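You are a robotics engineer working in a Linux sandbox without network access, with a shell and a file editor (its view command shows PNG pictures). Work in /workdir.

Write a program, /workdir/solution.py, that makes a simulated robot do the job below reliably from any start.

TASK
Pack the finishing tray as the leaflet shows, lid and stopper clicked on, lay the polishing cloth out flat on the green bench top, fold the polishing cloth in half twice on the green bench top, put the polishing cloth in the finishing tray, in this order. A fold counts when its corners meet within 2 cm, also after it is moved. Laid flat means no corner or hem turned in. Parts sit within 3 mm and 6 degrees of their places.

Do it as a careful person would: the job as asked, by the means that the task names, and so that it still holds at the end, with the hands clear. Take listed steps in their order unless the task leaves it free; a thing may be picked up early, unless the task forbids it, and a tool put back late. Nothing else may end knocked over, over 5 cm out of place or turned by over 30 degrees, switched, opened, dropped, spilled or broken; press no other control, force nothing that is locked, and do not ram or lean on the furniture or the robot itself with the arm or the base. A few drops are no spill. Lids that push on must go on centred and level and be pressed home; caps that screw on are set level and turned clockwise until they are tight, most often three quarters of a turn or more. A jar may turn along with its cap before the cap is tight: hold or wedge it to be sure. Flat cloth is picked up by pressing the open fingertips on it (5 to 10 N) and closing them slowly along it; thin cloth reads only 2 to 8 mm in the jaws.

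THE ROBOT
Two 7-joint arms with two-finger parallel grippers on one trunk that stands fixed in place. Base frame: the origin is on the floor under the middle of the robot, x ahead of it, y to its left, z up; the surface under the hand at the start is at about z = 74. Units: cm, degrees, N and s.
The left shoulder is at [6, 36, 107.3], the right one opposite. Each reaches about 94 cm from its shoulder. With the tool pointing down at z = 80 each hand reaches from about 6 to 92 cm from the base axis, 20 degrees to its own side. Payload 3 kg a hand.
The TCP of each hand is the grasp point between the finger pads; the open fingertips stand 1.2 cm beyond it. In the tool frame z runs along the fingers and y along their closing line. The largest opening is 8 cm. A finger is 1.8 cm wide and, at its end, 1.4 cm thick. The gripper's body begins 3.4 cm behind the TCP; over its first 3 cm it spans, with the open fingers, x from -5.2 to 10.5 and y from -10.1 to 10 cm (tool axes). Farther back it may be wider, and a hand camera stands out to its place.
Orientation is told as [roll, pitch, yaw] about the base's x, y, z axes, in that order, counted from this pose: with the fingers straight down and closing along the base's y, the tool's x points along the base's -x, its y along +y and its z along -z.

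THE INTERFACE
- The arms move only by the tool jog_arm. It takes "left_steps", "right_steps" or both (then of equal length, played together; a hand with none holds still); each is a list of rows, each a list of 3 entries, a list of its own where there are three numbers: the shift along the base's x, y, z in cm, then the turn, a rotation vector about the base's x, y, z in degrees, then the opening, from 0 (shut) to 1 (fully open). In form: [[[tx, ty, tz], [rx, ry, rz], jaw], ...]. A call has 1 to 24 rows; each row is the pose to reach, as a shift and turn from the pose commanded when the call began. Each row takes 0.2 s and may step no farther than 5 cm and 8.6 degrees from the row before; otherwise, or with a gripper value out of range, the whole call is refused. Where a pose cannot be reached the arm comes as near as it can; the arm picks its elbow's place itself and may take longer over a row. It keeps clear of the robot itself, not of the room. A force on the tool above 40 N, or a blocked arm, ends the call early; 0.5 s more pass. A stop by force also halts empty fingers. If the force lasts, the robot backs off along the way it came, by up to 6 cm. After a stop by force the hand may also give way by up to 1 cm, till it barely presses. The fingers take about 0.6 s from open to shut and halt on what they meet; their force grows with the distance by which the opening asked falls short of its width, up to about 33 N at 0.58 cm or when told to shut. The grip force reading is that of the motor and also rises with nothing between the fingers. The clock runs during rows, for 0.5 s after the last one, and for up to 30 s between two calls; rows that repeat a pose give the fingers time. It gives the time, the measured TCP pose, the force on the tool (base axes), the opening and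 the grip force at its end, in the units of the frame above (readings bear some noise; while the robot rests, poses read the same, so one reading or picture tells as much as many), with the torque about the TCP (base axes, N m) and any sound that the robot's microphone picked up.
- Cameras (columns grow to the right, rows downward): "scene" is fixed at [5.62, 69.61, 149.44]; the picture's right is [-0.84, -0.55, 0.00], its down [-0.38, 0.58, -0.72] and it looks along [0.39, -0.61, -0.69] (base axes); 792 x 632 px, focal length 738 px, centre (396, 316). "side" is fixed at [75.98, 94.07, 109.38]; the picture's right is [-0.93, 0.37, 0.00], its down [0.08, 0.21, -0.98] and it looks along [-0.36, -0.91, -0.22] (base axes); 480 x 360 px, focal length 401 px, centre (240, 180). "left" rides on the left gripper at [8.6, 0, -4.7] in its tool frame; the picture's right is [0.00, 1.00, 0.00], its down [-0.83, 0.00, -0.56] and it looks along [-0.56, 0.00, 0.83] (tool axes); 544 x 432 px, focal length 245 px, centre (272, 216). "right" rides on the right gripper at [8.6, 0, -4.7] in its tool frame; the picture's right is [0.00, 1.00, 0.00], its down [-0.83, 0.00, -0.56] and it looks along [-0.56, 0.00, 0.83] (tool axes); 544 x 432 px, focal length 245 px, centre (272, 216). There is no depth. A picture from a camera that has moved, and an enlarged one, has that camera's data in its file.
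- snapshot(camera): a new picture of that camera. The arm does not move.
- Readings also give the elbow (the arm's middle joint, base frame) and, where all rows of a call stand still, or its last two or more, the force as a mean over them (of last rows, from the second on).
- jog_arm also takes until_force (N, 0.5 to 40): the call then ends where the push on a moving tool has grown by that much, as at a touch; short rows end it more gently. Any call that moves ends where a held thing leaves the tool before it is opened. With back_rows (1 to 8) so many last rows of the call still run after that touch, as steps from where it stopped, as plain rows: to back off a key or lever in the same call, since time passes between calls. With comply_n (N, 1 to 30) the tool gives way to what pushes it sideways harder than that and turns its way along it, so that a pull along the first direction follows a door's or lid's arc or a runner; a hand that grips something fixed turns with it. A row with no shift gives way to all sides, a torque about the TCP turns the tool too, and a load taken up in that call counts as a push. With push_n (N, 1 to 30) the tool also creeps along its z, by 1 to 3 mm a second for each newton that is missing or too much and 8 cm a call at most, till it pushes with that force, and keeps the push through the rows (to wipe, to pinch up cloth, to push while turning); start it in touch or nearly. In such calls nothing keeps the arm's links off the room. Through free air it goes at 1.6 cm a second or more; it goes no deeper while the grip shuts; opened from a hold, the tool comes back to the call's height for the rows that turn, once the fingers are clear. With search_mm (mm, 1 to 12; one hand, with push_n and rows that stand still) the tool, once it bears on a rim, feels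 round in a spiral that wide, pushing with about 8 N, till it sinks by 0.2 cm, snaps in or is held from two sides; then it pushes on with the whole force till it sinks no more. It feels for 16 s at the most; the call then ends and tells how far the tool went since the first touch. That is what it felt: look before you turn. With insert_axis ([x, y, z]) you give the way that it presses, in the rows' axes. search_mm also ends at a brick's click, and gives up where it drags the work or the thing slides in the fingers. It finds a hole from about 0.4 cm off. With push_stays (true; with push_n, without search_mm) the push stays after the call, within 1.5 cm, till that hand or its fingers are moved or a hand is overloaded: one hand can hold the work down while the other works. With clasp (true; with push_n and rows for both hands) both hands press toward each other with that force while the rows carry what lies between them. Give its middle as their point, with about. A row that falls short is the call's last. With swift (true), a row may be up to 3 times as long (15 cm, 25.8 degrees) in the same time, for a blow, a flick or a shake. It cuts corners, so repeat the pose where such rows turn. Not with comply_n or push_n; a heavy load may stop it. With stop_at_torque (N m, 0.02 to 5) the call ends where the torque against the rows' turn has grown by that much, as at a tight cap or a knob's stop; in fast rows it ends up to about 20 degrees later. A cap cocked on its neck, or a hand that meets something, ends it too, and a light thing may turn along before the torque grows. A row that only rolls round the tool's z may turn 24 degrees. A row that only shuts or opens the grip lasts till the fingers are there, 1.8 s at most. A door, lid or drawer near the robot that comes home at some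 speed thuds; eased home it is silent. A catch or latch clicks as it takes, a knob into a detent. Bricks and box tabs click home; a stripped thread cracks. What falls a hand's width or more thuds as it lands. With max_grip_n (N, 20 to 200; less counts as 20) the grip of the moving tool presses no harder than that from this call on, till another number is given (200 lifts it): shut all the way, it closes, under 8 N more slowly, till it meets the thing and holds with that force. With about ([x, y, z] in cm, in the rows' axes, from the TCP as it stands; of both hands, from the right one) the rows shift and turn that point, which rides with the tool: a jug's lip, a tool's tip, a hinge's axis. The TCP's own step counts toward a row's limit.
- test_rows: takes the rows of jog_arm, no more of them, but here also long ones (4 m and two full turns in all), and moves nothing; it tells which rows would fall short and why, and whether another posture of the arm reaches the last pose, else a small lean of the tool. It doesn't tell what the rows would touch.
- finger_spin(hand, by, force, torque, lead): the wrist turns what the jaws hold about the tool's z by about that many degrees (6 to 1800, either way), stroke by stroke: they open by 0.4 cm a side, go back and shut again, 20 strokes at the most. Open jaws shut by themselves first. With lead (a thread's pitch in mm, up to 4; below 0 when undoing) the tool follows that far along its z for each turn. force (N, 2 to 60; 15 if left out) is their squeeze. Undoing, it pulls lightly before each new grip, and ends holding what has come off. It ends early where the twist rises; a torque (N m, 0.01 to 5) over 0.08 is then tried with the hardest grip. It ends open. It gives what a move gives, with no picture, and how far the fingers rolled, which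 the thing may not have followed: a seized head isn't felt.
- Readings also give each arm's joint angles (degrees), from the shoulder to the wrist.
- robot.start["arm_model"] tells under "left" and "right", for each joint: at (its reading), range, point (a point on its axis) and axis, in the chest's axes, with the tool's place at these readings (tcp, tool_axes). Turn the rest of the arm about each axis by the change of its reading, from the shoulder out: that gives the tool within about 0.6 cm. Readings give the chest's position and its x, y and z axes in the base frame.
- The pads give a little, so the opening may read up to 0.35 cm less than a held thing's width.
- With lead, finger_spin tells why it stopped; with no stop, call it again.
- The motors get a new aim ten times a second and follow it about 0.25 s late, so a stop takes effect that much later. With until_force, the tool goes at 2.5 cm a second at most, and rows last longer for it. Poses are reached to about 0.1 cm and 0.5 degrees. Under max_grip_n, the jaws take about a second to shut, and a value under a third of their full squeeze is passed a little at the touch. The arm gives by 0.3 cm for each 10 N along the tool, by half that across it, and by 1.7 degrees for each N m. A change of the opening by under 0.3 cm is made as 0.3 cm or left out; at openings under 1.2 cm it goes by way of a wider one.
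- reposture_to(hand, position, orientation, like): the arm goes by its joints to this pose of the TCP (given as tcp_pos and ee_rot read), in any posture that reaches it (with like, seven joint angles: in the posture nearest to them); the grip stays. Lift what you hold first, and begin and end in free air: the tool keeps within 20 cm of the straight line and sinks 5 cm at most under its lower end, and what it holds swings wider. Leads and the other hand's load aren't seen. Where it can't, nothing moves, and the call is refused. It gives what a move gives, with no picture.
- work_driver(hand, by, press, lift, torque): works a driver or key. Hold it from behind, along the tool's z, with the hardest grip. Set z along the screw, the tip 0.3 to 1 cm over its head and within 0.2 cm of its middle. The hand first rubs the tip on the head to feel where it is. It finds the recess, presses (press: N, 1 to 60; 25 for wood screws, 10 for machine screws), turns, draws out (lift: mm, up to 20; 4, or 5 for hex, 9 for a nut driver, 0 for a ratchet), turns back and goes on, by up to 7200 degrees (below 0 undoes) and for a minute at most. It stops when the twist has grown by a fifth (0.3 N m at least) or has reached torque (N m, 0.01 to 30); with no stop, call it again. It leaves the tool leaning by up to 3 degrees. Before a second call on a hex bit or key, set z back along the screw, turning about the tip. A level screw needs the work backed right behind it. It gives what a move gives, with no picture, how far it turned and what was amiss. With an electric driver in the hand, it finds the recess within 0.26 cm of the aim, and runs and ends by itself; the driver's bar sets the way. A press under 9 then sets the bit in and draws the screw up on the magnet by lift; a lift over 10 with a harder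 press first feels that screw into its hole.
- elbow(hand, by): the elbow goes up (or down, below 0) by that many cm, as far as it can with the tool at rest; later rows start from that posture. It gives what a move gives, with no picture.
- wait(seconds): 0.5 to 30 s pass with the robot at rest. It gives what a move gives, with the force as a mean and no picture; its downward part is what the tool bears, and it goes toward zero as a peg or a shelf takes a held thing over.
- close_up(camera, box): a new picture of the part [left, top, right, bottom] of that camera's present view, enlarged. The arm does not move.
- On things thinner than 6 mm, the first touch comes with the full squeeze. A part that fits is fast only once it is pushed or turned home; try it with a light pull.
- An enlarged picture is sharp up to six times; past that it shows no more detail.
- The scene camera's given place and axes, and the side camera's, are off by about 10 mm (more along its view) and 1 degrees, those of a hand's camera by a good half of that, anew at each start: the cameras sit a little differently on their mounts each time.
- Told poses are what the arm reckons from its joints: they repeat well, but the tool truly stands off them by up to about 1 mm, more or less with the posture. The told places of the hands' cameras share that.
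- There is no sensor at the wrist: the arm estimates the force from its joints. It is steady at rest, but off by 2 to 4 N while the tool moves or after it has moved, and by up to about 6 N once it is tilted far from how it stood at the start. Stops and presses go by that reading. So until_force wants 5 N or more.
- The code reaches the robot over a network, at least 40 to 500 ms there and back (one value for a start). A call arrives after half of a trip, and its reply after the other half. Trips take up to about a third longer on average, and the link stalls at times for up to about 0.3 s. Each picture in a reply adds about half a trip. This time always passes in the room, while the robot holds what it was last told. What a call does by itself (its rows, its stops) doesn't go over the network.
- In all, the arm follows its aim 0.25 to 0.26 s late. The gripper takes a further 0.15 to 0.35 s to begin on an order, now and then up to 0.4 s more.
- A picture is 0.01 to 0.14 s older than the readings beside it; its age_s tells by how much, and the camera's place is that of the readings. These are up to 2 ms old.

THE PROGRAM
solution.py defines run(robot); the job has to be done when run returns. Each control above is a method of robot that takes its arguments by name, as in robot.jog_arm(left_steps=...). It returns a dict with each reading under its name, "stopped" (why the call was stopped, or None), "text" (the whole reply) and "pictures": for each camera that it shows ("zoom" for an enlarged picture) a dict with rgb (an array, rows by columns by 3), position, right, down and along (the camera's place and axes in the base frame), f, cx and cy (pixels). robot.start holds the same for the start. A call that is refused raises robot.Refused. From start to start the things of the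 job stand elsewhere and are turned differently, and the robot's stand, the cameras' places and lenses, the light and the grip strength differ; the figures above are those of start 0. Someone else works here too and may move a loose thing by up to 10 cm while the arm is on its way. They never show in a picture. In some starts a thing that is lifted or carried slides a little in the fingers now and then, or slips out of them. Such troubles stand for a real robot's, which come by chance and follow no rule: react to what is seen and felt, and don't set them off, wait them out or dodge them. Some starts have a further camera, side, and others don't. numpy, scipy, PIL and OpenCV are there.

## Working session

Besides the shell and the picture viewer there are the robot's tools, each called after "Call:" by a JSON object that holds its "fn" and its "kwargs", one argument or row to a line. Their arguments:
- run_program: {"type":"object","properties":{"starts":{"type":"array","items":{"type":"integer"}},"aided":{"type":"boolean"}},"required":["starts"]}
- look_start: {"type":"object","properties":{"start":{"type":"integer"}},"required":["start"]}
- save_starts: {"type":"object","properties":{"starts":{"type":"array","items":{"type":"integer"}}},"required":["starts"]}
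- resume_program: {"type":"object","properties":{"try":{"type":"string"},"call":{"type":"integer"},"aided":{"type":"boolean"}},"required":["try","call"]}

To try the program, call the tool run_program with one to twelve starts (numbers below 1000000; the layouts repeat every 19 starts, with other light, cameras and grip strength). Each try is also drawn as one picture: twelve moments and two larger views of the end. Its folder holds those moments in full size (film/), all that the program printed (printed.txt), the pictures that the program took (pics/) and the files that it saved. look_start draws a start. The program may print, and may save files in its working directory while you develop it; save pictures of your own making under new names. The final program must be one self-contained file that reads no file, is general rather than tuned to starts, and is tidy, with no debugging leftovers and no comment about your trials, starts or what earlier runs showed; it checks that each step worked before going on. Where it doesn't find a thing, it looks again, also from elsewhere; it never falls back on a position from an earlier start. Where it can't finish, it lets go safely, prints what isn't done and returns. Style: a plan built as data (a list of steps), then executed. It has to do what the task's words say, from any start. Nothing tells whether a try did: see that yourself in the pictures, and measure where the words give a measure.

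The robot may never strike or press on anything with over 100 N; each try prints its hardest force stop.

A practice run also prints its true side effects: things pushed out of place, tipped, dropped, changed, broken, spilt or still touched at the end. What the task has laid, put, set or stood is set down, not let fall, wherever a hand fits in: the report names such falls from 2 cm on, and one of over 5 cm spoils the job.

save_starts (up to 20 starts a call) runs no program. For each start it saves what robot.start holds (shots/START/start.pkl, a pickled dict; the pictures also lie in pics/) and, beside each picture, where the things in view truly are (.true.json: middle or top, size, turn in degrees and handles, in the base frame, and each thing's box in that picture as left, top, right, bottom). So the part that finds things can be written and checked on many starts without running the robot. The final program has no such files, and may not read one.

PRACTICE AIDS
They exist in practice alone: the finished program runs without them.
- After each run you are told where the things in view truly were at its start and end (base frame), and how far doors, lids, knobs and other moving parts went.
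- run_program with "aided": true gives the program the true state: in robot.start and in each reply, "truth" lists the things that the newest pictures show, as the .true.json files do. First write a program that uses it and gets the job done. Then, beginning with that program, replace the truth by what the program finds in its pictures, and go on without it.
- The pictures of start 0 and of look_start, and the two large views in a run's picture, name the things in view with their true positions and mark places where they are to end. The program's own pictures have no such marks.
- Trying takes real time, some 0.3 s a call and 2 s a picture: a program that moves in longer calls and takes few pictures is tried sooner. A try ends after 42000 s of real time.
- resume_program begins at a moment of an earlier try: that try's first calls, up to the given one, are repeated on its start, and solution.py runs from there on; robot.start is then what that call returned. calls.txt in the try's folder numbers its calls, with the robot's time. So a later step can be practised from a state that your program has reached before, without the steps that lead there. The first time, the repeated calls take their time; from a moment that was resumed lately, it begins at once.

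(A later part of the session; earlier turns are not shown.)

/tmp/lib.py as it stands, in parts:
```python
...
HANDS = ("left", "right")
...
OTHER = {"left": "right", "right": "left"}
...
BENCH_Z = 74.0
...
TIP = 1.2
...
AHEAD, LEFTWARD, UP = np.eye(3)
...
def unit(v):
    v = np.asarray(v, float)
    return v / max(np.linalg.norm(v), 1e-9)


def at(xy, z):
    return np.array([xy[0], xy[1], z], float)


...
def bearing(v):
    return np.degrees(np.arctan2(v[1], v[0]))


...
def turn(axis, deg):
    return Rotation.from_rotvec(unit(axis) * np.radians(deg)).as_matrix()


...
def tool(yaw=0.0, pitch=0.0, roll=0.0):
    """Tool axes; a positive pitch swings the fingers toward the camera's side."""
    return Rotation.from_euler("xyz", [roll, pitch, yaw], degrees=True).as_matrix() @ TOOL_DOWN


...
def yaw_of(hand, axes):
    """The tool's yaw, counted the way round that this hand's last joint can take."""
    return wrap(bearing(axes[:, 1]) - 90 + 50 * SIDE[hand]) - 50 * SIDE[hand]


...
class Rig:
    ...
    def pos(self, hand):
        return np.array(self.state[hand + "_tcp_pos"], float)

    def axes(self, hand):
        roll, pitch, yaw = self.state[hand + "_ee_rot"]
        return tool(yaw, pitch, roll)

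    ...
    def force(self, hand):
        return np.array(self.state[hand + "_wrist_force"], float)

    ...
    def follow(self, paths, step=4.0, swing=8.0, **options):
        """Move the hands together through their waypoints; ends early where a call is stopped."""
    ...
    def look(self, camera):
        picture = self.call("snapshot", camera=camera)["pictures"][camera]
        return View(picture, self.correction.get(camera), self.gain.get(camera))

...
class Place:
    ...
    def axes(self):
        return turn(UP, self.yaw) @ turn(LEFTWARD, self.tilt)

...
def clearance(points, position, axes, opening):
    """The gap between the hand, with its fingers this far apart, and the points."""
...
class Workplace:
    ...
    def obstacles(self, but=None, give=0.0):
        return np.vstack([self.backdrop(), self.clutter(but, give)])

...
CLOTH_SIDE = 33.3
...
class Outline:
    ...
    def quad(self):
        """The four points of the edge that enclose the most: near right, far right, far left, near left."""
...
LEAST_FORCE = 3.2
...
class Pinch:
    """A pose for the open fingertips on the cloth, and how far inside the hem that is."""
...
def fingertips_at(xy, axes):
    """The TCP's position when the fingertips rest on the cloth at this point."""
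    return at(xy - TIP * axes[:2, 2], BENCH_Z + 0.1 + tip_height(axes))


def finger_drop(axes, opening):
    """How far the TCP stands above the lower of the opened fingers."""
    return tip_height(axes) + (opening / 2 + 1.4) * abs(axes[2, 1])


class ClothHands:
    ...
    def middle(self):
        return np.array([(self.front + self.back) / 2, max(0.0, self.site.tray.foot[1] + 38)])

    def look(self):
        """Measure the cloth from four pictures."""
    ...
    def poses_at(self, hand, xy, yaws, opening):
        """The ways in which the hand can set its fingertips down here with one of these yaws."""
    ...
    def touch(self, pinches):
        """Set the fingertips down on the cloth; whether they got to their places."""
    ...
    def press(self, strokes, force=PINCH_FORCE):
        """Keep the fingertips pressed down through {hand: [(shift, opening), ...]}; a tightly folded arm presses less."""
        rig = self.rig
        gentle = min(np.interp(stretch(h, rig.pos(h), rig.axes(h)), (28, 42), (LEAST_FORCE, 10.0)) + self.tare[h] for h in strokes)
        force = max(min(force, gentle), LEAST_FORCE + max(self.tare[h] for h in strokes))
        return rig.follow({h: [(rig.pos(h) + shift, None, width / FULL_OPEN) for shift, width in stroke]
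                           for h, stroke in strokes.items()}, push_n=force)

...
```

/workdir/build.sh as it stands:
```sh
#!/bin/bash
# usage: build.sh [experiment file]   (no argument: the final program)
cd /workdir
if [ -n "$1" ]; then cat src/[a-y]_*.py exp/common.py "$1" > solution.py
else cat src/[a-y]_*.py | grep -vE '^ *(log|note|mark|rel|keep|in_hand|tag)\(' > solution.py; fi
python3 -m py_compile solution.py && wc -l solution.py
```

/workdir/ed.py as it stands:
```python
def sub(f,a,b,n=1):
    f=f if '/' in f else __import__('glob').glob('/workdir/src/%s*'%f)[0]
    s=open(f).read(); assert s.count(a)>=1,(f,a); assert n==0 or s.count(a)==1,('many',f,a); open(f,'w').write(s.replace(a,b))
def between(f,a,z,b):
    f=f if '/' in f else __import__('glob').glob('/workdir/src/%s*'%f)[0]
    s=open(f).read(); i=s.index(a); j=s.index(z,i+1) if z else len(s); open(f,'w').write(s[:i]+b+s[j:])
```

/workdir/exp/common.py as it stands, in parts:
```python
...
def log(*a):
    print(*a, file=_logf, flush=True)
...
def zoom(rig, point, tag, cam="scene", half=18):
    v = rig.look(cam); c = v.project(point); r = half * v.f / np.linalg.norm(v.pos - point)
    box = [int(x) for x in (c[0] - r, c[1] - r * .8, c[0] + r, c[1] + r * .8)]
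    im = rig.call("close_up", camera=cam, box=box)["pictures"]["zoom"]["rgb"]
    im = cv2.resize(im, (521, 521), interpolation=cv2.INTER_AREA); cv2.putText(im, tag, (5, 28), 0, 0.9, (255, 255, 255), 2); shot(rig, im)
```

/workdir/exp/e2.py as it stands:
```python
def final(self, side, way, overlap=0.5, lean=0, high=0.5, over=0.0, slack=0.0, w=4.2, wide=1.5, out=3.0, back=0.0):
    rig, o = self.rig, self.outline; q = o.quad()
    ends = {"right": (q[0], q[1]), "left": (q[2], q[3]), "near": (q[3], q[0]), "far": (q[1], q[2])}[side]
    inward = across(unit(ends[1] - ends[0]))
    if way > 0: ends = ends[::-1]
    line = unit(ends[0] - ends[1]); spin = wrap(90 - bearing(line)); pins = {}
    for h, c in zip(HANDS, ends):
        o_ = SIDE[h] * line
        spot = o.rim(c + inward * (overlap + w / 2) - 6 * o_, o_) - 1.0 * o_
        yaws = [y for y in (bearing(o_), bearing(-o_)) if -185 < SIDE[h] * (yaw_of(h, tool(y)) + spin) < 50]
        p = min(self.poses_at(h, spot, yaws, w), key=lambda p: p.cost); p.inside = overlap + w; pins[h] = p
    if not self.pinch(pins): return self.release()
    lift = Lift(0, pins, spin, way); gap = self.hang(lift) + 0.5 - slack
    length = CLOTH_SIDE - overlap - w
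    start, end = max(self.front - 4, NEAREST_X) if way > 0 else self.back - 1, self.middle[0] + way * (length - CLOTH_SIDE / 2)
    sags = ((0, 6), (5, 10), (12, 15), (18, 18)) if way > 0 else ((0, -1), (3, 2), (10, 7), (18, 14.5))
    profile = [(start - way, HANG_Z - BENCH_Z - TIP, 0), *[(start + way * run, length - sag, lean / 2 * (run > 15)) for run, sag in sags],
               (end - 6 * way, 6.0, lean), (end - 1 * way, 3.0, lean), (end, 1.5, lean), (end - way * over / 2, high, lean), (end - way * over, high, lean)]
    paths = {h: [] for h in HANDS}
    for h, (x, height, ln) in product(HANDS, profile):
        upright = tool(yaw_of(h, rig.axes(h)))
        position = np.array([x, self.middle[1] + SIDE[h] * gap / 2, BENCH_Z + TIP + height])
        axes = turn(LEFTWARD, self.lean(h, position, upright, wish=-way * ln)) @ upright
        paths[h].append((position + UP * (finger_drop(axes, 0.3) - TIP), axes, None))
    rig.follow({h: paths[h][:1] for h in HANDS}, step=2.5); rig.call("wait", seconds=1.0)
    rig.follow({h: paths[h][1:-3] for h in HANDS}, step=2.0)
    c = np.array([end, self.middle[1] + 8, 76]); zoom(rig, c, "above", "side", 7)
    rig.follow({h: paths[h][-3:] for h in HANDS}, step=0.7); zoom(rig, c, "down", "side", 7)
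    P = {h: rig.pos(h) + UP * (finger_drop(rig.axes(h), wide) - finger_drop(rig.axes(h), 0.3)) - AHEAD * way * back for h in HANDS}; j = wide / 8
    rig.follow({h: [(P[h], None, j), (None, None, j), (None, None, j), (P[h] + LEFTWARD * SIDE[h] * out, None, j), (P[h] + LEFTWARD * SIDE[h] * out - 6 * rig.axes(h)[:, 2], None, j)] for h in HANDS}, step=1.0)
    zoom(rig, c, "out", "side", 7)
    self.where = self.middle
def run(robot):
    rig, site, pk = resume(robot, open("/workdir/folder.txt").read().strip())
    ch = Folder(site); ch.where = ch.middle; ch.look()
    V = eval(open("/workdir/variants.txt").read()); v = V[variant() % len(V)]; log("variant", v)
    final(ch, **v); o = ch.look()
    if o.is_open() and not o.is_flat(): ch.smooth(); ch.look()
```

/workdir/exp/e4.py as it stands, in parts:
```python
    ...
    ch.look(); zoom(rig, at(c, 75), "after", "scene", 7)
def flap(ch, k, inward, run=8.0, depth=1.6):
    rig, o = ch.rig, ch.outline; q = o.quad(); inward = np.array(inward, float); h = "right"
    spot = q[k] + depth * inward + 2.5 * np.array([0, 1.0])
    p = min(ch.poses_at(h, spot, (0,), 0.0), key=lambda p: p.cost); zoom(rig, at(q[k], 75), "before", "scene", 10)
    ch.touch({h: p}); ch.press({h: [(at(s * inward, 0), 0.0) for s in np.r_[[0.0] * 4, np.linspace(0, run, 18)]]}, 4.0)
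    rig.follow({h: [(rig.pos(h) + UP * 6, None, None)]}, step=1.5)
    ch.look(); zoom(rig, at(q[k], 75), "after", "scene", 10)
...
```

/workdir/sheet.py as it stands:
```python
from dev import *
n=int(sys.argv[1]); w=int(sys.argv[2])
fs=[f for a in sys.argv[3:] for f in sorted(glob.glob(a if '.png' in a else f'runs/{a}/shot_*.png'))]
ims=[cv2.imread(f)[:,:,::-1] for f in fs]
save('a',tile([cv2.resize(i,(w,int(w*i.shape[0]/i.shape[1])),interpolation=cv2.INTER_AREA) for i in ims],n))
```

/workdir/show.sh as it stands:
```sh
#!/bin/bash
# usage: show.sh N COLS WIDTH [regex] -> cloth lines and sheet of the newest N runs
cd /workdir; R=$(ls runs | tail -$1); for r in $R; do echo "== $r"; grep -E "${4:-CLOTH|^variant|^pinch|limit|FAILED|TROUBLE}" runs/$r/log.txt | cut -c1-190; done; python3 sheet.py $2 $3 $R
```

```bash
cd /workdir && python3 - <<'EOF'
from ed import *
sub('exp/e2.py','back=0.0):','back=0.0, drop=1.5):')
sub('exp/e2.py','self.middle[0] + way * (length - CLOTH_SIDE / 2)','self.middle[0] + way * (length - CLOTH_SIDE / 2 - 0.5 * drop)')
sub('exp/e2.py','(end - 6 * way, 6.0, lean), (end - 1 * way, 3.0, lean), (end, 1.5, lean), (end - way * over / 2, high, lean), (end - way * over, high, lean)]',
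 '(end - 6 * way, drop + 4, lean), (end, drop, lean), (end - way * over * 0.7, drop * 0.7, lean), (end - way * over, drop * 0.4, lean), (end - way * over, high, lean)]')
sub('exp/e2.py','c = np.array([end, self.middle[1] + 8, 76])','c = np.array([end, self.middle[1] + 6, 76])')
sub('exp/e2.py','"side", 7)','"side", 9)',0)
EOF
echo "[dict(side='near',way=-1,lean=0,high=0.5,drop=4.0,over=1.5), dict(side='near',way=-1,lean=30,high=0.5,drop=3.0,over=1.0), dict(side='near',way=-1,lean=45,high=0.3,drop=1.5)]" > variants.txt; echo 0 > variant.txt; echo 075_start3 > folder.txt; ./build.sh exp/e2.py
```

```text
2255 solution.py
```

Call:
{"fn": "resume_program", "kwargs": {
  "try": "084_start3",
  "call": 330,
  "aided": true
}}

```text
start 3: the program ran to its end; ended at 807 s after 35 calls; force stops 0; side effects: none; picture: runs/087_start3/film.png
truly, at the start (base frame, cm): wax tin middle [41.2, 6.1, 76.0], turned 160.0 degrees; teak oil bottle middle [45.6, 40.6, 78.1], turned 82.0 degrees; cork rubbing block middle [51.9, 17.8, 75.8], turned -124.0 degrees; wax tin lid middle [42.4, 29.3, 74.6], turned 56.0 degrees; bottle stopper middle [53.4, 28.2, 75.2], turned 14.0 degrees; polishing cloth middle [76.8, 24.9, 76.0], its own corners [[70.1, 29.3, 74.1], [67.7, 19.9, 74.3], [84.4, 24.3, 74.2], [84.1, 32.9, 74.7]], 23% lying open; green bench top top [63.5, -5.0, 74.0], turned -90.0 degrees; finishing tray top [48.5, -38.0, 74.6], turned -90.0 degrees; leaflet middle [79.2, -12.7, 87.3], turned -92.0 degrees; finishing tray middle [52.0, -38.0, 75.4], turned -90.0 degrees
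truly, at the end (base frame, cm): wax tin middle [63.2, -30.5, 77.2], turned 130.0 degrees; teak oil bottle middle [63.1, -38.4, 79.3], turned 24.0 degrees; cork rubbing block middle [63.2, -45.8, 77.0], turned -90.0 degrees; wax tin lid middle [63.2, -30.5, 79.0], turned -55.0 degrees; bottle stopper middle [63.1, -38.4, 83.4], turned -24.0 degrees; polishing cloth middle [51.5, -0.2, 74.4], its own corners [[38.5, -15.9, 74.1], [66.9, -16.5, 74.1], [67.9, 16.2, 74.1], [35.7, 15.4, 74.1]], 85% lying open; green bench top top [63.5, -5.0, 74.0], turned -90.0 degrees; finishing tray top [48.5, -38.0, 74.6], turned -90.0 degrees; finishing tray middle [52.0, -38.0, 75.4], turned -90.0 degrees
```

```bash
cd /workdir; ./show.sh 1 6 300
```

```text
== 087_start3
CLOTH #7 look1  A1.00 slack 0.8 ext [33.4 33.7] 37.5,-21.1,0.1 70.1,-16.9,0.1 66.5,16.1,0.1 33.4,12.2,0.1 | pairs 32.9 33.2 top 0.6 open 1.00
variant {'side': 'near', 'way': -1, 'lean': 0, 'high': 0.5, 'drop': 4.0, 'over': 1.5}
pinch left stretch 36 tare -0.6 z 0.04 w 0.20 right stretch 33 tare -0.1 z 0.02 w 0.20
CLOTH #16 hang gap 31.3 49.9,-16.9,40.4 50.6,-16.2,13.4 49.8,16.1,12.9 49.9,16.9,40.3 | pairs 27.0 27.4 top 43.3 open 0.06
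CLOTH #35 look2  A0.85 slack 3.1 ext [32.1 33.2] 38.5,-15.9,0.1 66.9,-16.5,0.1 67.9,16.2,0.1 35.7,15.4,0.1 | pairs 28.4 31.4 top 3.2 open 0.85
```

View /workdir/v/a.png

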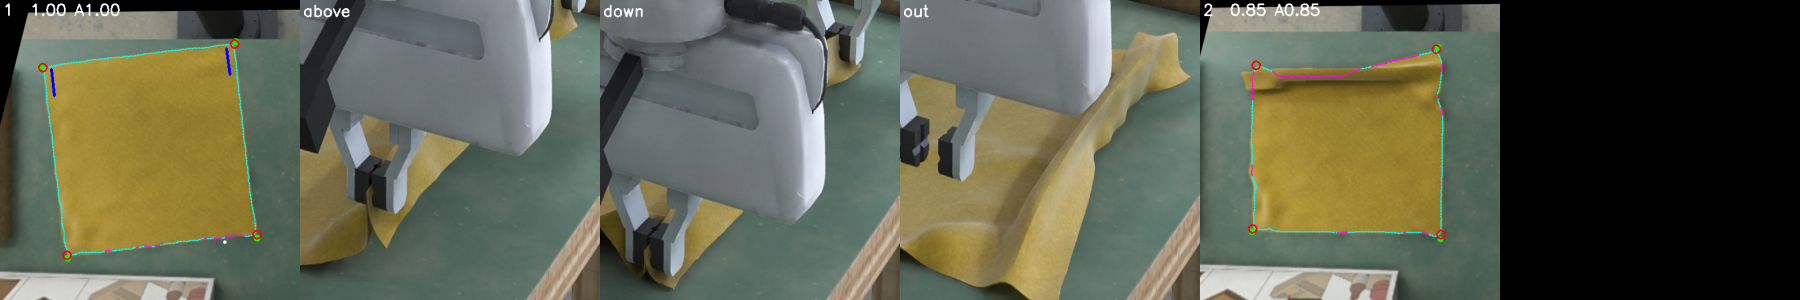

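```bash
cd /workdir && python3 - <<'EOF'
from ed import *
sub('exp/e2.py','drop=1.5):','drop=1.5, pull=None):')
sub('exp/e2.py','''    P = {h: rig.pos(h) + UP''','''    self.where = self.middle
    if pull is not None:
        self.tare = {h: float(np.clip(rig.force(h)[2], -1.5, 1.5)) for h in HANDS}
        rig.follow({h: [(at(rig.pos(h), BENCH_Z + finger_drop(rig.axes(h), 0.2) + 0.15), None, None)] for h in HANDS}, step=0.3)
        W = np.r_[0, 0, 0, 0, np.arange(0.6, w + 0.3, 0.45)]
        S = [(a / 2, b) for a, b in zip(W, W[1:])] + [(W[-1] / 2 + r, W[-1]) for r in np.linspace(0, pull, 9)]
        self.press({h: [(AHEAD * way * a + 0.02 * (k % 2) * LEFTWARD, b) for k, (a, b) in enumerate(S)] for h in HANDS}, LEAST_FORCE)
        zoom(rig, c, "pulled", "side", 9)
        return rig.follow({h: [(rig.pos(h) + UP * 8, None, None)] for h in HANDS}, step=1.5)
    P = {h: rig.pos(h) + UP''')
sub('exp/e2.py','- 0.5 * drop)','- 0.5 * drop - (pull or 0) / 2)')
EOF
echo "[dict(side='near',way=-1,lean=0,high=0.5,drop=3.5,over=1.2,pull=3.5), dict(side='near',way=-1,lean=30,high=0.5,drop=2.5,over=0.5)]" > variants.txt; echo 0 > variant.txt; ./build.sh exp/e2.py
```

```text
2264 solution.py
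```

Call:
{"fn": "resume_program", "kwargs": {
  "try": "084_start3",
  "call": 330,
  "aided": true
}}

```text
start 3: the program ran to its end; ended at 834 s after 50 calls; force stops 0; side effects: none; picture: runs/088_start3/film.png
truly, at the start (base frame, cm): wax tin middle [41.2, 6.1, 76.0], turned 160.0 degrees; teak oil bottle middle [45.6, 40.6, 78.1], turned 82.0 degrees; cork rubbing block middle [51.9, 17.8, 75.8], turned -124.0 degrees; wax tin lid middle [42.4, 29.3, 74.6], turned 56.0 degrees; bottle stopper middle [53.4, 28.2, 75.2], turned 14.0 degrees; polishing cloth middle [76.8, 24.9, 76.0], its own corners [[70.1, 29.3, 74.1], [67.7, 19.9, 74.3], [84.4, 24.3, 74.2], [84.1, 32.9, 74.7]], 23% lying open; green bench top top [63.5, -5.0, 74.0], turned -90.0 degrees; finishing tray top [48.5, -38.0, 74.6], turned -90.0 degrees; leaflet middle [79.2, -12.7, 87.3], turned -92.0 degrees; finishing tray middle [52.0, -38.0, 75.4], turned -90.0 degrees
truly, at the end (base frame, cm): wax tin middle [63.2, -30.5, 77.2], turned 130.0 degrees; teak oil bottle middle [63.1, -38.4, 79.3], turned 24.0 degrees; cork rubbing block middle [63.2, -45.8, 77.0], turned -90.0 degrees; wax tin lid middle [63.2, -30.5, 79.0], turned -55.0 degrees; bottle stopper middle [63.1, -38.4, 83.4], turned -24.0 degrees; polishing cloth middle [48.1, -0.5, 74.1], its own corners [[30.6, -14.4, 71.7], [62.0, -18.9, 74.1], [67.0, 13.6, 74.1], [34.1, 18.5, 74.1]], 99% lying open; green bench top top [63.5, -5.0, 74.0], turned -90.0 degrees; finishing tray top [48.5, -38.0, 74.6], turned -90.0 degrees; finishing tray middle [52.0, -38.0, 75.4], turned -90.0 degrees
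```

Call:
{"fn": "resume_program", "kwargs": {
  "try": "084_start3",
  "call": 330,
  "aided": true
}}

```text
start 3: the program ran to its end; ended at 834 s after 48 calls; force stops 0; side effects: none; picture: runs/089_start3/film.png
truly, at the start (base frame, cm): wax tin middle [41.2, 6.1, 76.0], turned 160.0 degrees; teak oil bottle middle [45.6, 40.6, 78.1], turned 82.0 degrees; cork rubbing block middle [51.9, 17.8, 75.8], turned -124.0 degrees; wax tin lid middle [42.4, 29.3, 74.6], turned 56.0 degrees; bottle stopper middle [53.4, 28.2, 75.2], turned 14.0 degrees; polishing cloth middle [76.8, 24.9, 76.0], its own corners [[70.1, 29.3, 74.1], [67.7, 19.9, 74.3], [84.4, 24.3, 74.2], [84.1, 32.9, 74.7]], 23% lying open; green bench top top [63.5, -5.0, 74.0], turned -90.0 degrees; finishing tray top [48.5, -38.0, 74.6], turned -90.0 degrees; leaflet middle [79.2, -12.7, 87.3], turned -92.0 degrees; finishing tray middle [52.0, -38.0, 75.4], turned -90.0 degrees
truly, at the end (base frame, cm): wax tin middle [63.2, -30.5, 77.2], turned 130.0 degrees; teak oil bottle middle [63.1, -38.4, 79.3], turned 24.0 degrees; cork rubbing block middle [63.2, -45.8, 77.0], turned -90.0 degrees; wax tin lid middle [63.2, -30.5, 79.0], turned -55.0 degrees; bottle stopper middle [63.1, -38.4, 83.4], turned -24.0 degrees; polishing cloth middle [48.9, -0.5, 74.2], its own corners [[31.5, -14.7, 74.0], [63.1, -18.1, 74.1], [67.1, 14.7, 74.1], [33.6, 16.7, 74.1]], 94% lying open; green bench top top [63.5, -5.0, 74.0], turned -90.0 degrees; finishing tray top [48.5, -38.0, 74.6], turned -90.0 degrees; finishing tray middle [52.0, -38.0, 75.4], turned -90.0 degrees
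```

```bash
cd /workdir; ./show.sh 2 6 300
```

```text
== 088_start3
CLOTH #7 look1  A1.00 slack 0.8 ext [33.4 33.7] 37.5,-21.1,0.1 70.1,-16.9,0.1 66.5,16.1,0.1 33.4,12.2,0.1 | pairs 32.9 33.2 top 0.6 open 1.00
variant {'side': 'near', 'way': -1, 'lean': 0, 'high': 0.5, 'drop': 3.5, 'over': 1.2, 'pull': 3.5}
pinch left stretch 36 tare -0.5 z 0.05 w 0.20 right stretch 33 tare -0.2 z 0.03 w 0.20
CLOTH #16 hang gap 31.1 49.9,-16.9,40.4 50.6,-16.2,13.3 49.9,16.1,12.9 49.8,16.9,40.3 | pairs 27.1 27.4 top 43.2 open 0.06
CLOTH #37 look2  A0.89 slack 3.1 ext [33.1 33.3] 35.6,-15.7,0.1 64.0,-18.5,0.1 67.7,14.4,0.1 34.5,16.2,0.1 | pairs 28.5 31.9 top 3.2 open 0.89
CLOTH #50 look3  A0.97 slack 2.1 ext [33.3 33.7] 30.6,-14.4,-2.3 62.0,-18.9,0.1 67.0,13.6,0.1 34.1,18.5,0.1 | pairs 31.8 32.9 top 0.8 open 0.99
== 089_start3
CLOTH #7 look1  A1.00 slack 0.8 ext [33.4 33.7] 37.5,-21.1,0.1 70.1,-16.9,0.1 66.5,16.1,0.1 33.4,12.2,0.1 | pairs 32.9 33.2 top 0.6 open 1.00
variant {'side': 'near', 'way': -1, 'lean': 30, 'high': 0.5, 'drop': 2.5, 'over': 0.5}
pinch left stretch 36 tare -0.1 z 0.06 w 0.22 right stretch 33 tare 0.1 z 0.05 w 0.20
CLOTH #16 hang gap 31.3 50.0,-16.9,40.5 50.8,-16.2,13.4 49.8,16.1,12.8 50.1,16.9,40.0 | pairs 27.1 27.2 top 43.2 open 0.06
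CLOTH #35 look2  A0.88 slack 2.2 ext [33.1 33.2] 36.3,-15.5,0.1 66.9,-16.4,0.1 67.4,16.5,0.1 34.2,15.4,0.1 | pairs 30.6 31.0 top 3.3 open 0.90
CLOTH #48 look3  A0.94 slack 1.3 ext [33.  33.4] 31.5,-14.7,0.0 63.1,-18.1,0.1 67.1,14.7,0.1 33.6,16.7,0.1 | pairs 31.5 31.8 top 1.6 open 0.94
```

View /workdir/v/a.png

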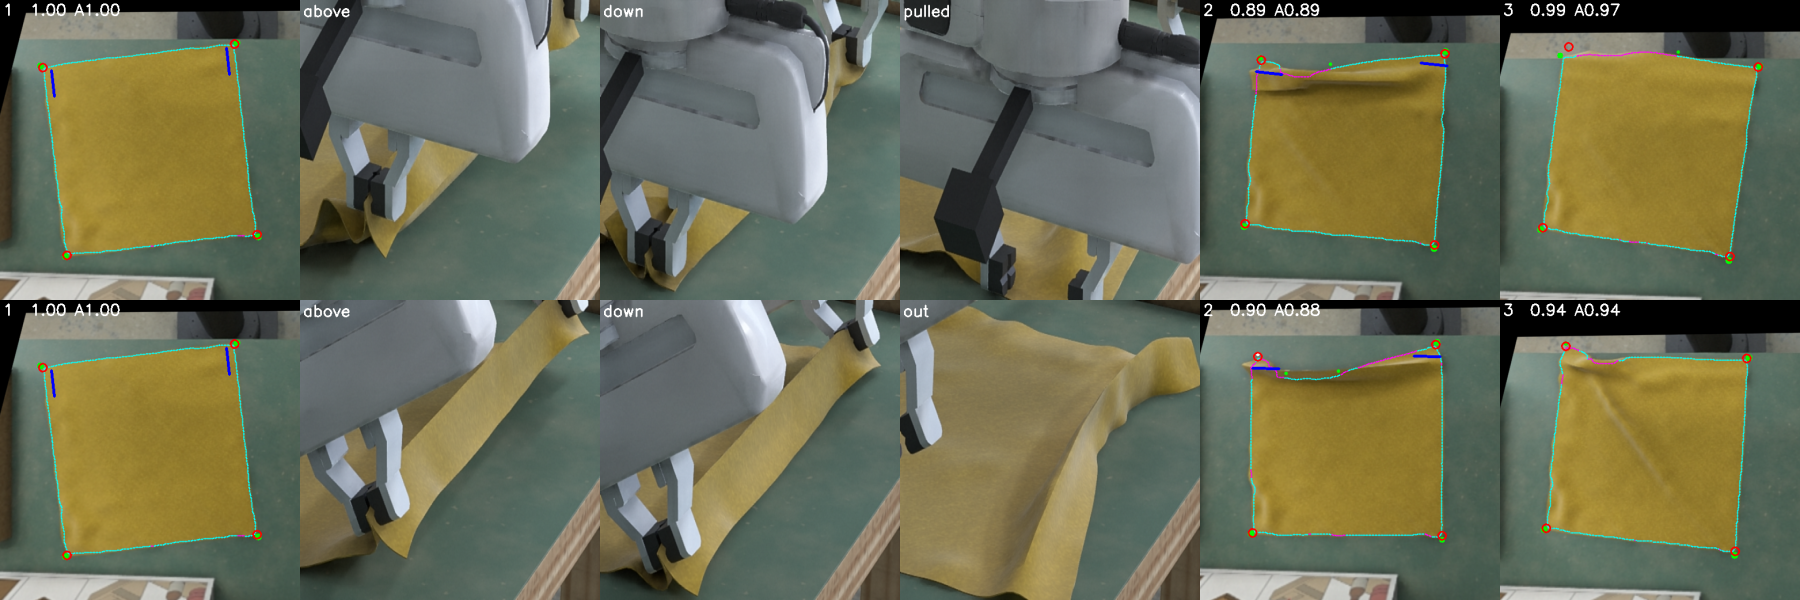

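```bash
cd /workdir && grep -E "^#(2[5-9]) " runs/088_start3/log.txt | cut -c1-200; python3 - <<'EOF'
from ed import *
between('exp/e2.py','''        rig.follow({h: [(at(rig.pos(h), BENCH_Z + finger_drop(rig.axes(h), 0.2) + 0.15)''','''        zoom(rig, c, "pulled"''','''        A = {h: turn(LEFTWARD, way * tip) @ tool(yaw_of(h, rig.axes(h))) for h in HANDS}
        rig.follow({h: [(at(rig.pos(h) + TIP * (rig.axes(h) - A[h])[:, 2], BENCH_Z + finger_drop(A[h], 0.2) + 0.15), A[h], None)] for h in HANDS}, step=0.3, swing=5.0)
        W = np.r_[0, 0, 0, 0, np.arange(0.6, 7.2, 0.6)]
        S = [(0, b) for b in W] + [(r, W[-1]) for r in np.linspace(0, pull, 9)]
        self.press({h: [(AHEAD * way * a + 0.02 * (k % 2) * LEFTWARD + UP * b / 2 * np.sin(np.radians(tip)), b) for k, (a, b) in enumerate(S)] for h in HANDS}, 4.5)
''')
sub('exp/e2.py','pull=None):','pull=None, tip=4.0):')
sub('exp/e2.py','- 0.5 * drop - (pull or 0) / 2)','- 0.5 * drop - 1.5)')
EOF
echo "[dict(side='near',way=-1,lean=15,high=0.5,drop=2.5,over=0.7,pull=3.0,overlap=1.4), dict(side='left',way=1,lean=15,high=0.5,drop=2.5,over=0.7,pull=3.0,overlap=0.6)]" > variants.txt; echo 0 > variant.txt; ./build.sh exp/e2.py
```

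```text
#26  t=789 (3s) l [43.71, 15.46, 75.67] [0, 0, -90] w0.20 F[-1.5, -2.8, 12.0] e4 r [43.69, -15.52, 75.72] [0, 0, 90] w0.20 F[-2.5, 0.1, 13.2] e1  
#27  t=794 (12s) l [38.09, 15.56, 75.37] [0, 0, -90] w4.14 F[0.5, 0.1, 4.8] e3 r [38.1, -15.55, 75.44] [0, 0, 90] w4.22 F[1.3, -0.2, 3.9] e1  
2265 solution.py
```

Call:
{"fn": "resume_program", "kwargs": {
  "try": "084_start3",
  "call": 330,
  "aided": true
}}

```text
start 3: the program ran to its end; ended at 842 s after 51 calls; force stops 0; side effects: none; picture: runs/090_start3/film.png
truly, at the start (base frame, cm): wax tin middle [41.2, 6.1, 76.0], turned 160.0 degrees; teak oil bottle middle [45.6, 40.6, 78.1], turned 82.0 degrees; cork rubbing block middle [51.9, 17.8, 75.8], turned -124.0 degrees; wax tin lid middle [42.4, 29.3, 74.6], turned 56.0 degrees; bottle stopper middle [53.4, 28.2, 75.2], turned 14.0 degrees; polishing cloth middle [76.8, 24.9, 76.0], its own corners [[70.1, 29.3, 74.1], [67.7, 19.9, 74.3], [84.4, 24.3, 74.2], [84.1, 32.9, 74.7]], 23% lying open; green bench top top [63.5, -5.0, 74.0], turned -90.0 degrees; finishing tray top [48.5, -38.0, 74.6], turned -90.0 degrees; leaflet middle [79.2, -12.7, 87.3], turned -92.0 degrees; finishing tray middle [52.0, -38.0, 75.4], turned -90.0 degrees
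truly, at the end (base frame, cm): wax tin middle [63.2, -30.5, 77.2], turned 130.0 degrees; teak oil bottle middle [63.1, -38.4, 79.3], turned 24.0 degrees; cork rubbing block middle [63.2, -45.8, 77.0], turned -90.0 degrees; wax tin lid middle [63.2, -30.5, 79.0], turned -55.0 degrees; bottle stopper middle [63.1, -38.4, 83.4], turned -24.0 degrees; polishing cloth middle [47.0, -2.4, 74.0], its own corners [[31.3, -20.3, 73.9], [64.2, -17.6, 74.1], [62.6, 15.4, 74.1], [31.0, 12.6, 71.1]], 98% lying open; green bench top top [63.5, -5.0, 74.0], turned -90.0 degrees; finishing tray top [48.5, -38.0, 74.6], turned -90.0 degrees; finishing tray middle [52.0, -38.0, 75.4], turned -90.0 degrees
```

Call:
{"fn": "resume_program", "kwargs": {
  "try": "084_start3",
  "call": 330,
  "aided": true
}}

```text
start 3: the program ran to its end; ended at 771 s after 19 calls; force stops 0; side effects: none; picture: runs/091_start3/film.png
truly, at the start (base frame, cm): wax tin middle [41.2, 6.1, 76.0], turned 160.0 degrees; teak oil bottle middle [45.6, 40.6, 78.1], turned 82.0 degrees; cork rubbing block middle [51.9, 17.8, 75.8], turned -124.0 degrees; wax tin lid middle [42.4, 29.3, 74.6], turned 56.0 degrees; bottle stopper middle [53.4, 28.2, 75.2], turned 14.0 degrees; polishing cloth middle [76.8, 24.9, 76.0], its own corners [[70.1, 29.3, 74.1], [67.7, 19.9, 74.3], [84.4, 24.3, 74.2], [84.1, 32.9, 74.7]], 23% lying open; green bench top top [63.5, -5.0, 74.0], turned -90.0 degrees; finishing tray top [48.5, -38.0, 74.6], turned -90.0 degrees; leaflet middle [79.2, -12.7, 87.3], turned -92.0 degrees; finishing tray middle [52.0, -38.0, 75.4], turned -90.0 degrees
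truly, at the end (base frame, cm): wax tin middle [63.2, -30.5, 77.2], turned 130.0 degrees; teak oil bottle middle [63.1, -38.4, 79.3], turned 24.0 degrees; cork rubbing block middle [63.2, -45.8, 77.0], turned -90.0 degrees; wax tin lid middle [63.2, -30.5, 79.0], turned -55.0 degrees; bottle stopper middle [63.1, -38.4, 83.4], turned -24.0 degrees; polishing cloth middle [51.9, -2.5, 74.1], its own corners [[37.5, -21.1, 74.1], [70.1, -16.9, 74.1], [66.5, 16.1, 74.1], [33.4, 12.2, 74.1]], 100% lying open; green bench top top [63.5, -5.0, 74.0], turned -90.0 degrees; finishing tray top [48.5, -38.0, 74.6], turned -90.0 degrees; finishing tray middle [52.0, -38.0, 75.4], turned -90.0 degrees
```

```bash
cd /workdir; ./show.sh 2 6 300
```

```text
== 090_start3
CLOTH #7 look1  A1.00 slack 0.8 ext [33.5 33.7] 37.5,-21.1,0.1 70.1,-16.9,0.1 66.5,16.1,0.1 33.4,12.2,0.1 | pairs 32.9 33.2 top 0.6 open 1.00
variant {'side': 'near', 'way': -1, 'lean': 15, 'high': 0.5, 'drop': 2.5, 'over': 0.7, 'pull': 3.0, 'overlap': 1.4}
pinch left stretch 33 tare -0.6 z 0.09 w 0.16 right stretch 34 tare -0.4 z 0.07 w 0.14
CLOTH #16 hang gap 31.6 49.0,-15.7,38.4 53.3,-17.2,15.6 49.6,14.8,13.0 49.7,16.8,40.4 | pairs 23.3 27.5 top 43.0 open 0.08
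CLOTH #38 look2  A0.93 slack 1.9 ext [32.3 33.5] 32.8,-16.5,0.1 65.0,-17.1,0.1 61.3,15.7,0.1 32.3,14.2,0.0 | pairs 29.0 30.7 top 1.8 open 0.94
CLOTH #51 look3  A0.95 slack 2.4 ext [33.  33.8] 31.3,-20.3,-0.1 64.2,-17.6,0.1 62.6,15.4,0.1 31.0,12.6,-2.9 | pairs 31.9 33.0 top 0.9 open 0.98
== 091_start3
CLOTH #7 look1  A1.00 slack 0.8 ext [33.5 33.7] 37.5,-21.1,0.1 70.1,-16.9,0.1 66.5,16.1,0.1 33.4,12.2,0.1 | pairs 32.9 33.2 top 0.6 open 1.00
variant {'side': 'left', 'way': 1, 'lean': 15, 'high': 0.5, 'drop': 2.5, 'over': 0.7, 'pull': 3.0, 'overlap': 0.6}
CLOTH #19 look2  A1.00 slack 0.6 ext [33.4 33.6] 37.5,-21.1,0.1 70.1,-16.9,0.1 66.5,16.1,0.1 33.4,12.2,0.1 | pairs 32.9 33.2 top 0.6 open 1.00
```

View /workdir/v/a.png

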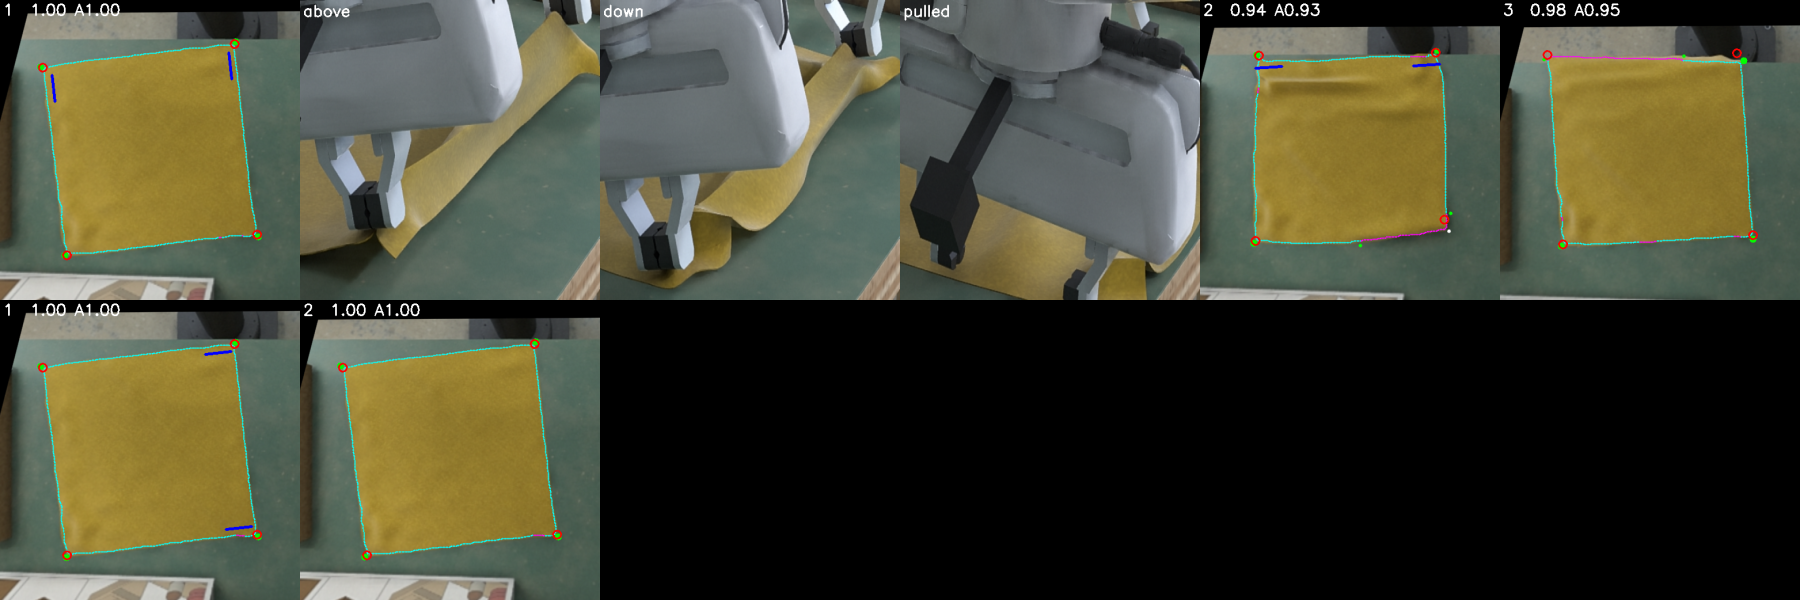

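```bash
cd /workdir && python3 - <<'EOF'
from ed import *
sub('exp/e4.py','def flap(','''def ear2(ch, k, j, high=0.15, w=3.6, shut=1.6, tipin=1.0):
    rig, o = ch.rig, ch.outline; q = o.quad()
    box = cv2.boxPoints(cv2.minAreaRect(o.edge.astype(np.float32))); c = box[np.argmin(np.linalg.norm(box - q[k], axis=1))]
    out = unit(c - box.mean(0)); log("corner", c)
    h = "right" if c[1] < q[j][1] else "left"; g = OTHER[h]
    hold = min(ch.poses_at(g, q[j] + 5 * unit(o.centre - q[j]), (0,), 0.0), key=lambda p: p.cost)
    spot = c - (tipin + w / 2) * out
    P = ch.poses_at(h, spot, (bearing(out) + 90, bearing(out) - 90), w); log([(p.cost, p.axes[:, 2]) for p in P])
    A = tool(bearing(out) + 90); log("clear", clearance(ch.site.obstacles(), fingertips_at(spot, A), A, w))
    sw = Pinch(0, fingertips_at(spot - 6 * out, A), A, w)
    ch.touch({g: hold, h: sw})
    rig.follow({g: [(None, None, None)] * 4}, push_n=4.0, push_stays=True)
    rig.follow({h: [(sw.position + UP * high, None, None), (sw.position + at(6 * out, high), None, None)]}, step=0.6)
    W = np.r_[[w] * 4, np.arange(w, shut, -0.4), shut, shut, np.arange(shut, w + 0.1, 0.4), w, w] if shut < w else [w] * 46
    ch.press({h: [(0.02 * (i % 2) * A[:, 0], x) for i, x in enumerate(W)]}, 6.0)
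    rig.follow({x: [(rig.pos(x) + UP * 6, None, None)] for x in HANDS}, step=1.5)
    ch.look(); zoom(rig, at(c, 75), "after", "scene", 7)
def flap(''')
EOF
echo "[('075_start7','ear2',dict(k=1,j=2)),('075_start7','ear2',dict(k=1,j=2,w=0.0,shut=0.0,tipin=1.6))]" > variants.txt; echo 0 > variant.txt; ./build.sh exp/e4.py
```

```text
2265 solution.py
```

Call:
{"fn": "resume_program", "kwargs": {
  "try": "085_start7",
  "call": 259,
  "aided": true
}}

```text
start 7: the program ran to its end; ended at 576 s after 24 calls; force stops 0; side effects: none; picture: runs/092_start7/film.png
truly, at the start (base frame, cm): wax tin middle [29.3, -3.5, 76.0], turned -31.0 degrees; teak oil bottle middle [46.2, 30.6, 78.1], turned -26.0 degrees; cork rubbing block middle [35.7, 16.3, 75.8], turned -70.0 degrees; wax tin lid middle [26.8, 17.4, 74.6], turned 5.0 degrees; bottle stopper middle [38.8, -3.5, 75.2], turned 30.0 degrees; polishing cloth middle [60.0, 20.0, 75.9], its own corners [[54.3, 25.5, 74.1], [48.6, 17.0, 74.4], [67.7, 13.7, 74.1], [64.4, 28.4, 74.1]], 25% lying open; green bench top top [48.5, -10.0, 74.0], turned -90.0 degrees; finishing tray top [33.5, -43.0, 74.6], turned -90.0 degrees; leaflet middle [66.1, -18.1, 87.3], turned -93.0 degrees; finishing tray middle [37.0, -43.0, 75.4], turned -90.0 degrees
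truly, at the end (base frame, cm): wax tin middle [48.8, -35.6, 77.2], turned -38.0 degrees; teak oil bottle middle [48.5, -43.5, 79.3], turned -72.0 degrees; cork rubbing block middle [48.3, -50.8, 77.0], turned -91.0 degrees; wax tin lid middle [48.8, -35.6, 79.0], turned 9.0 degrees; bottle stopper middle [48.5, -43.5, 83.4], turned -6.0 degrees; polishing cloth middle [37.1, 1.2, 74.1], its own corners [[53.1, 18.4, 74.1], [20.8, 16.3, 74.1], [20.7, -15.6, 74.1], [53.4, -14.8, 74.1]], 96% lying open; green bench top top [48.5, -10.0, 74.0], turned -90.0 degrees; finishing tray top [33.8, -42.7, 74.6], turned -91.0 degrees
```

Call:
{"fn": "resume_program", "kwargs": {
  "try": "085_start7",
  "call": 259,
  "aided": true
}}

```text
start 7: the program ran to its end; ended at 582 s after 25 calls; force stops 0; side effects: none; picture: runs/093_start7/film.png
truly, at the start (base frame, cm): wax tin middle [29.3, -3.5, 76.0], turned -31.0 degrees; teak oil bottle middle [46.2, 30.6, 78.1], turned -26.0 degrees; cork rubbing block middle [35.7, 16.3, 75.8], turned -70.0 degrees; wax tin lid middle [26.8, 17.4, 74.6], turned 5.0 degrees; bottle stopper middle [38.8, -3.5, 75.2], turned 30.0 degrees; polishing cloth middle [60.0, 20.0, 75.9], its own corners [[54.3, 25.5, 74.1], [48.6, 17.0, 74.4], [67.7, 13.7, 74.1], [64.4, 28.4, 74.1]], 25% lying open; green bench top top [48.5, -10.0, 74.0], turned -90.0 degrees; finishing tray top [33.5, -43.0, 74.6], turned -90.0 degrees; leaflet middle [66.1, -18.1, 87.3], turned -93.0 degrees; finishing tray middle [37.0, -43.0, 75.4], turned -90.0 degrees
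truly, at the end (base frame, cm): wax tin middle [48.8, -35.6, 77.2], turned -38.0 degrees; teak oil bottle middle [48.5, -43.5, 79.3], turned -72.0 degrees; cork rubbing block middle [48.3, -50.8, 77.0], turned -91.0 degrees; wax tin lid middle [48.8, -35.6, 79.0], turned 9.0 degrees; bottle stopper middle [48.5, -43.5, 83.4], turned -6.0 degrees; polishing cloth middle [36.9, 1.4, 74.1], its own corners [[53.2, 18.6, 74.1], [20.5, 16.2, 74.2], [20.4, -15.2, 74.1], [52.5, -14.0, 75.7]], 96% lying open; green bench top top [48.5, -10.0, 74.0], turned -90.0 degrees; finishing tray top [33.8, -42.7, 74.6], turned -91.0 degrees
```

```bash
cd /workdir; ./show.sh 2 6 300 "CLOTH|^variant|^corner|^clear|limit"
```

```text
== 092_start7
variant ear2 {'k': 1, 'j': 2}
CLOTH #7 look1  A0.96 slack 2.9 ext [32.9 33.7] 53.2,18.6,0.1 20.4,16.1,0.2 20.4,-15.1,0.1 50.4,-12.2,1.9 | pairs 30.2 31.0 top 1.9 open 0.95
corner [ 53.39 -15.23]
clear 0.0
CLOTH #22 look2  A0.97 slack 1.7 ext [33.1 33.7] 53.1,18.4,0.1 20.8,16.3,0.1 20.7,-15.6,0.1 53.4,-14.8,0.1 | pairs 31.9 32.4 top 1.4 open 0.96
== 093_start7
variant ear2 {'k': 1, 'j': 2, 'w': 0.0, 'shut': 0.0, 'tipin': 1.6}
CLOTH #7 look1  A0.96 slack 2.9 ext [32.9 33.7] 53.2,18.6,0.1 20.4,16.1,0.2 20.4,-15.1,0.1 50.4,-12.2,1.9 | pairs 30.2 31.0 top 1.9 open 0.95
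corner [ 53.39 -15.23]
clear 0.0
CLOTH #23 look2  A0.97 slack 1.8 ext [32.9 33.7] 53.2,18.6,0.1 20.5,16.2,0.2 20.4,-15.2,0.1 52.5,-14.0,1.7 | pairs 31.4 32.2 top 1.7 open 0.96
```

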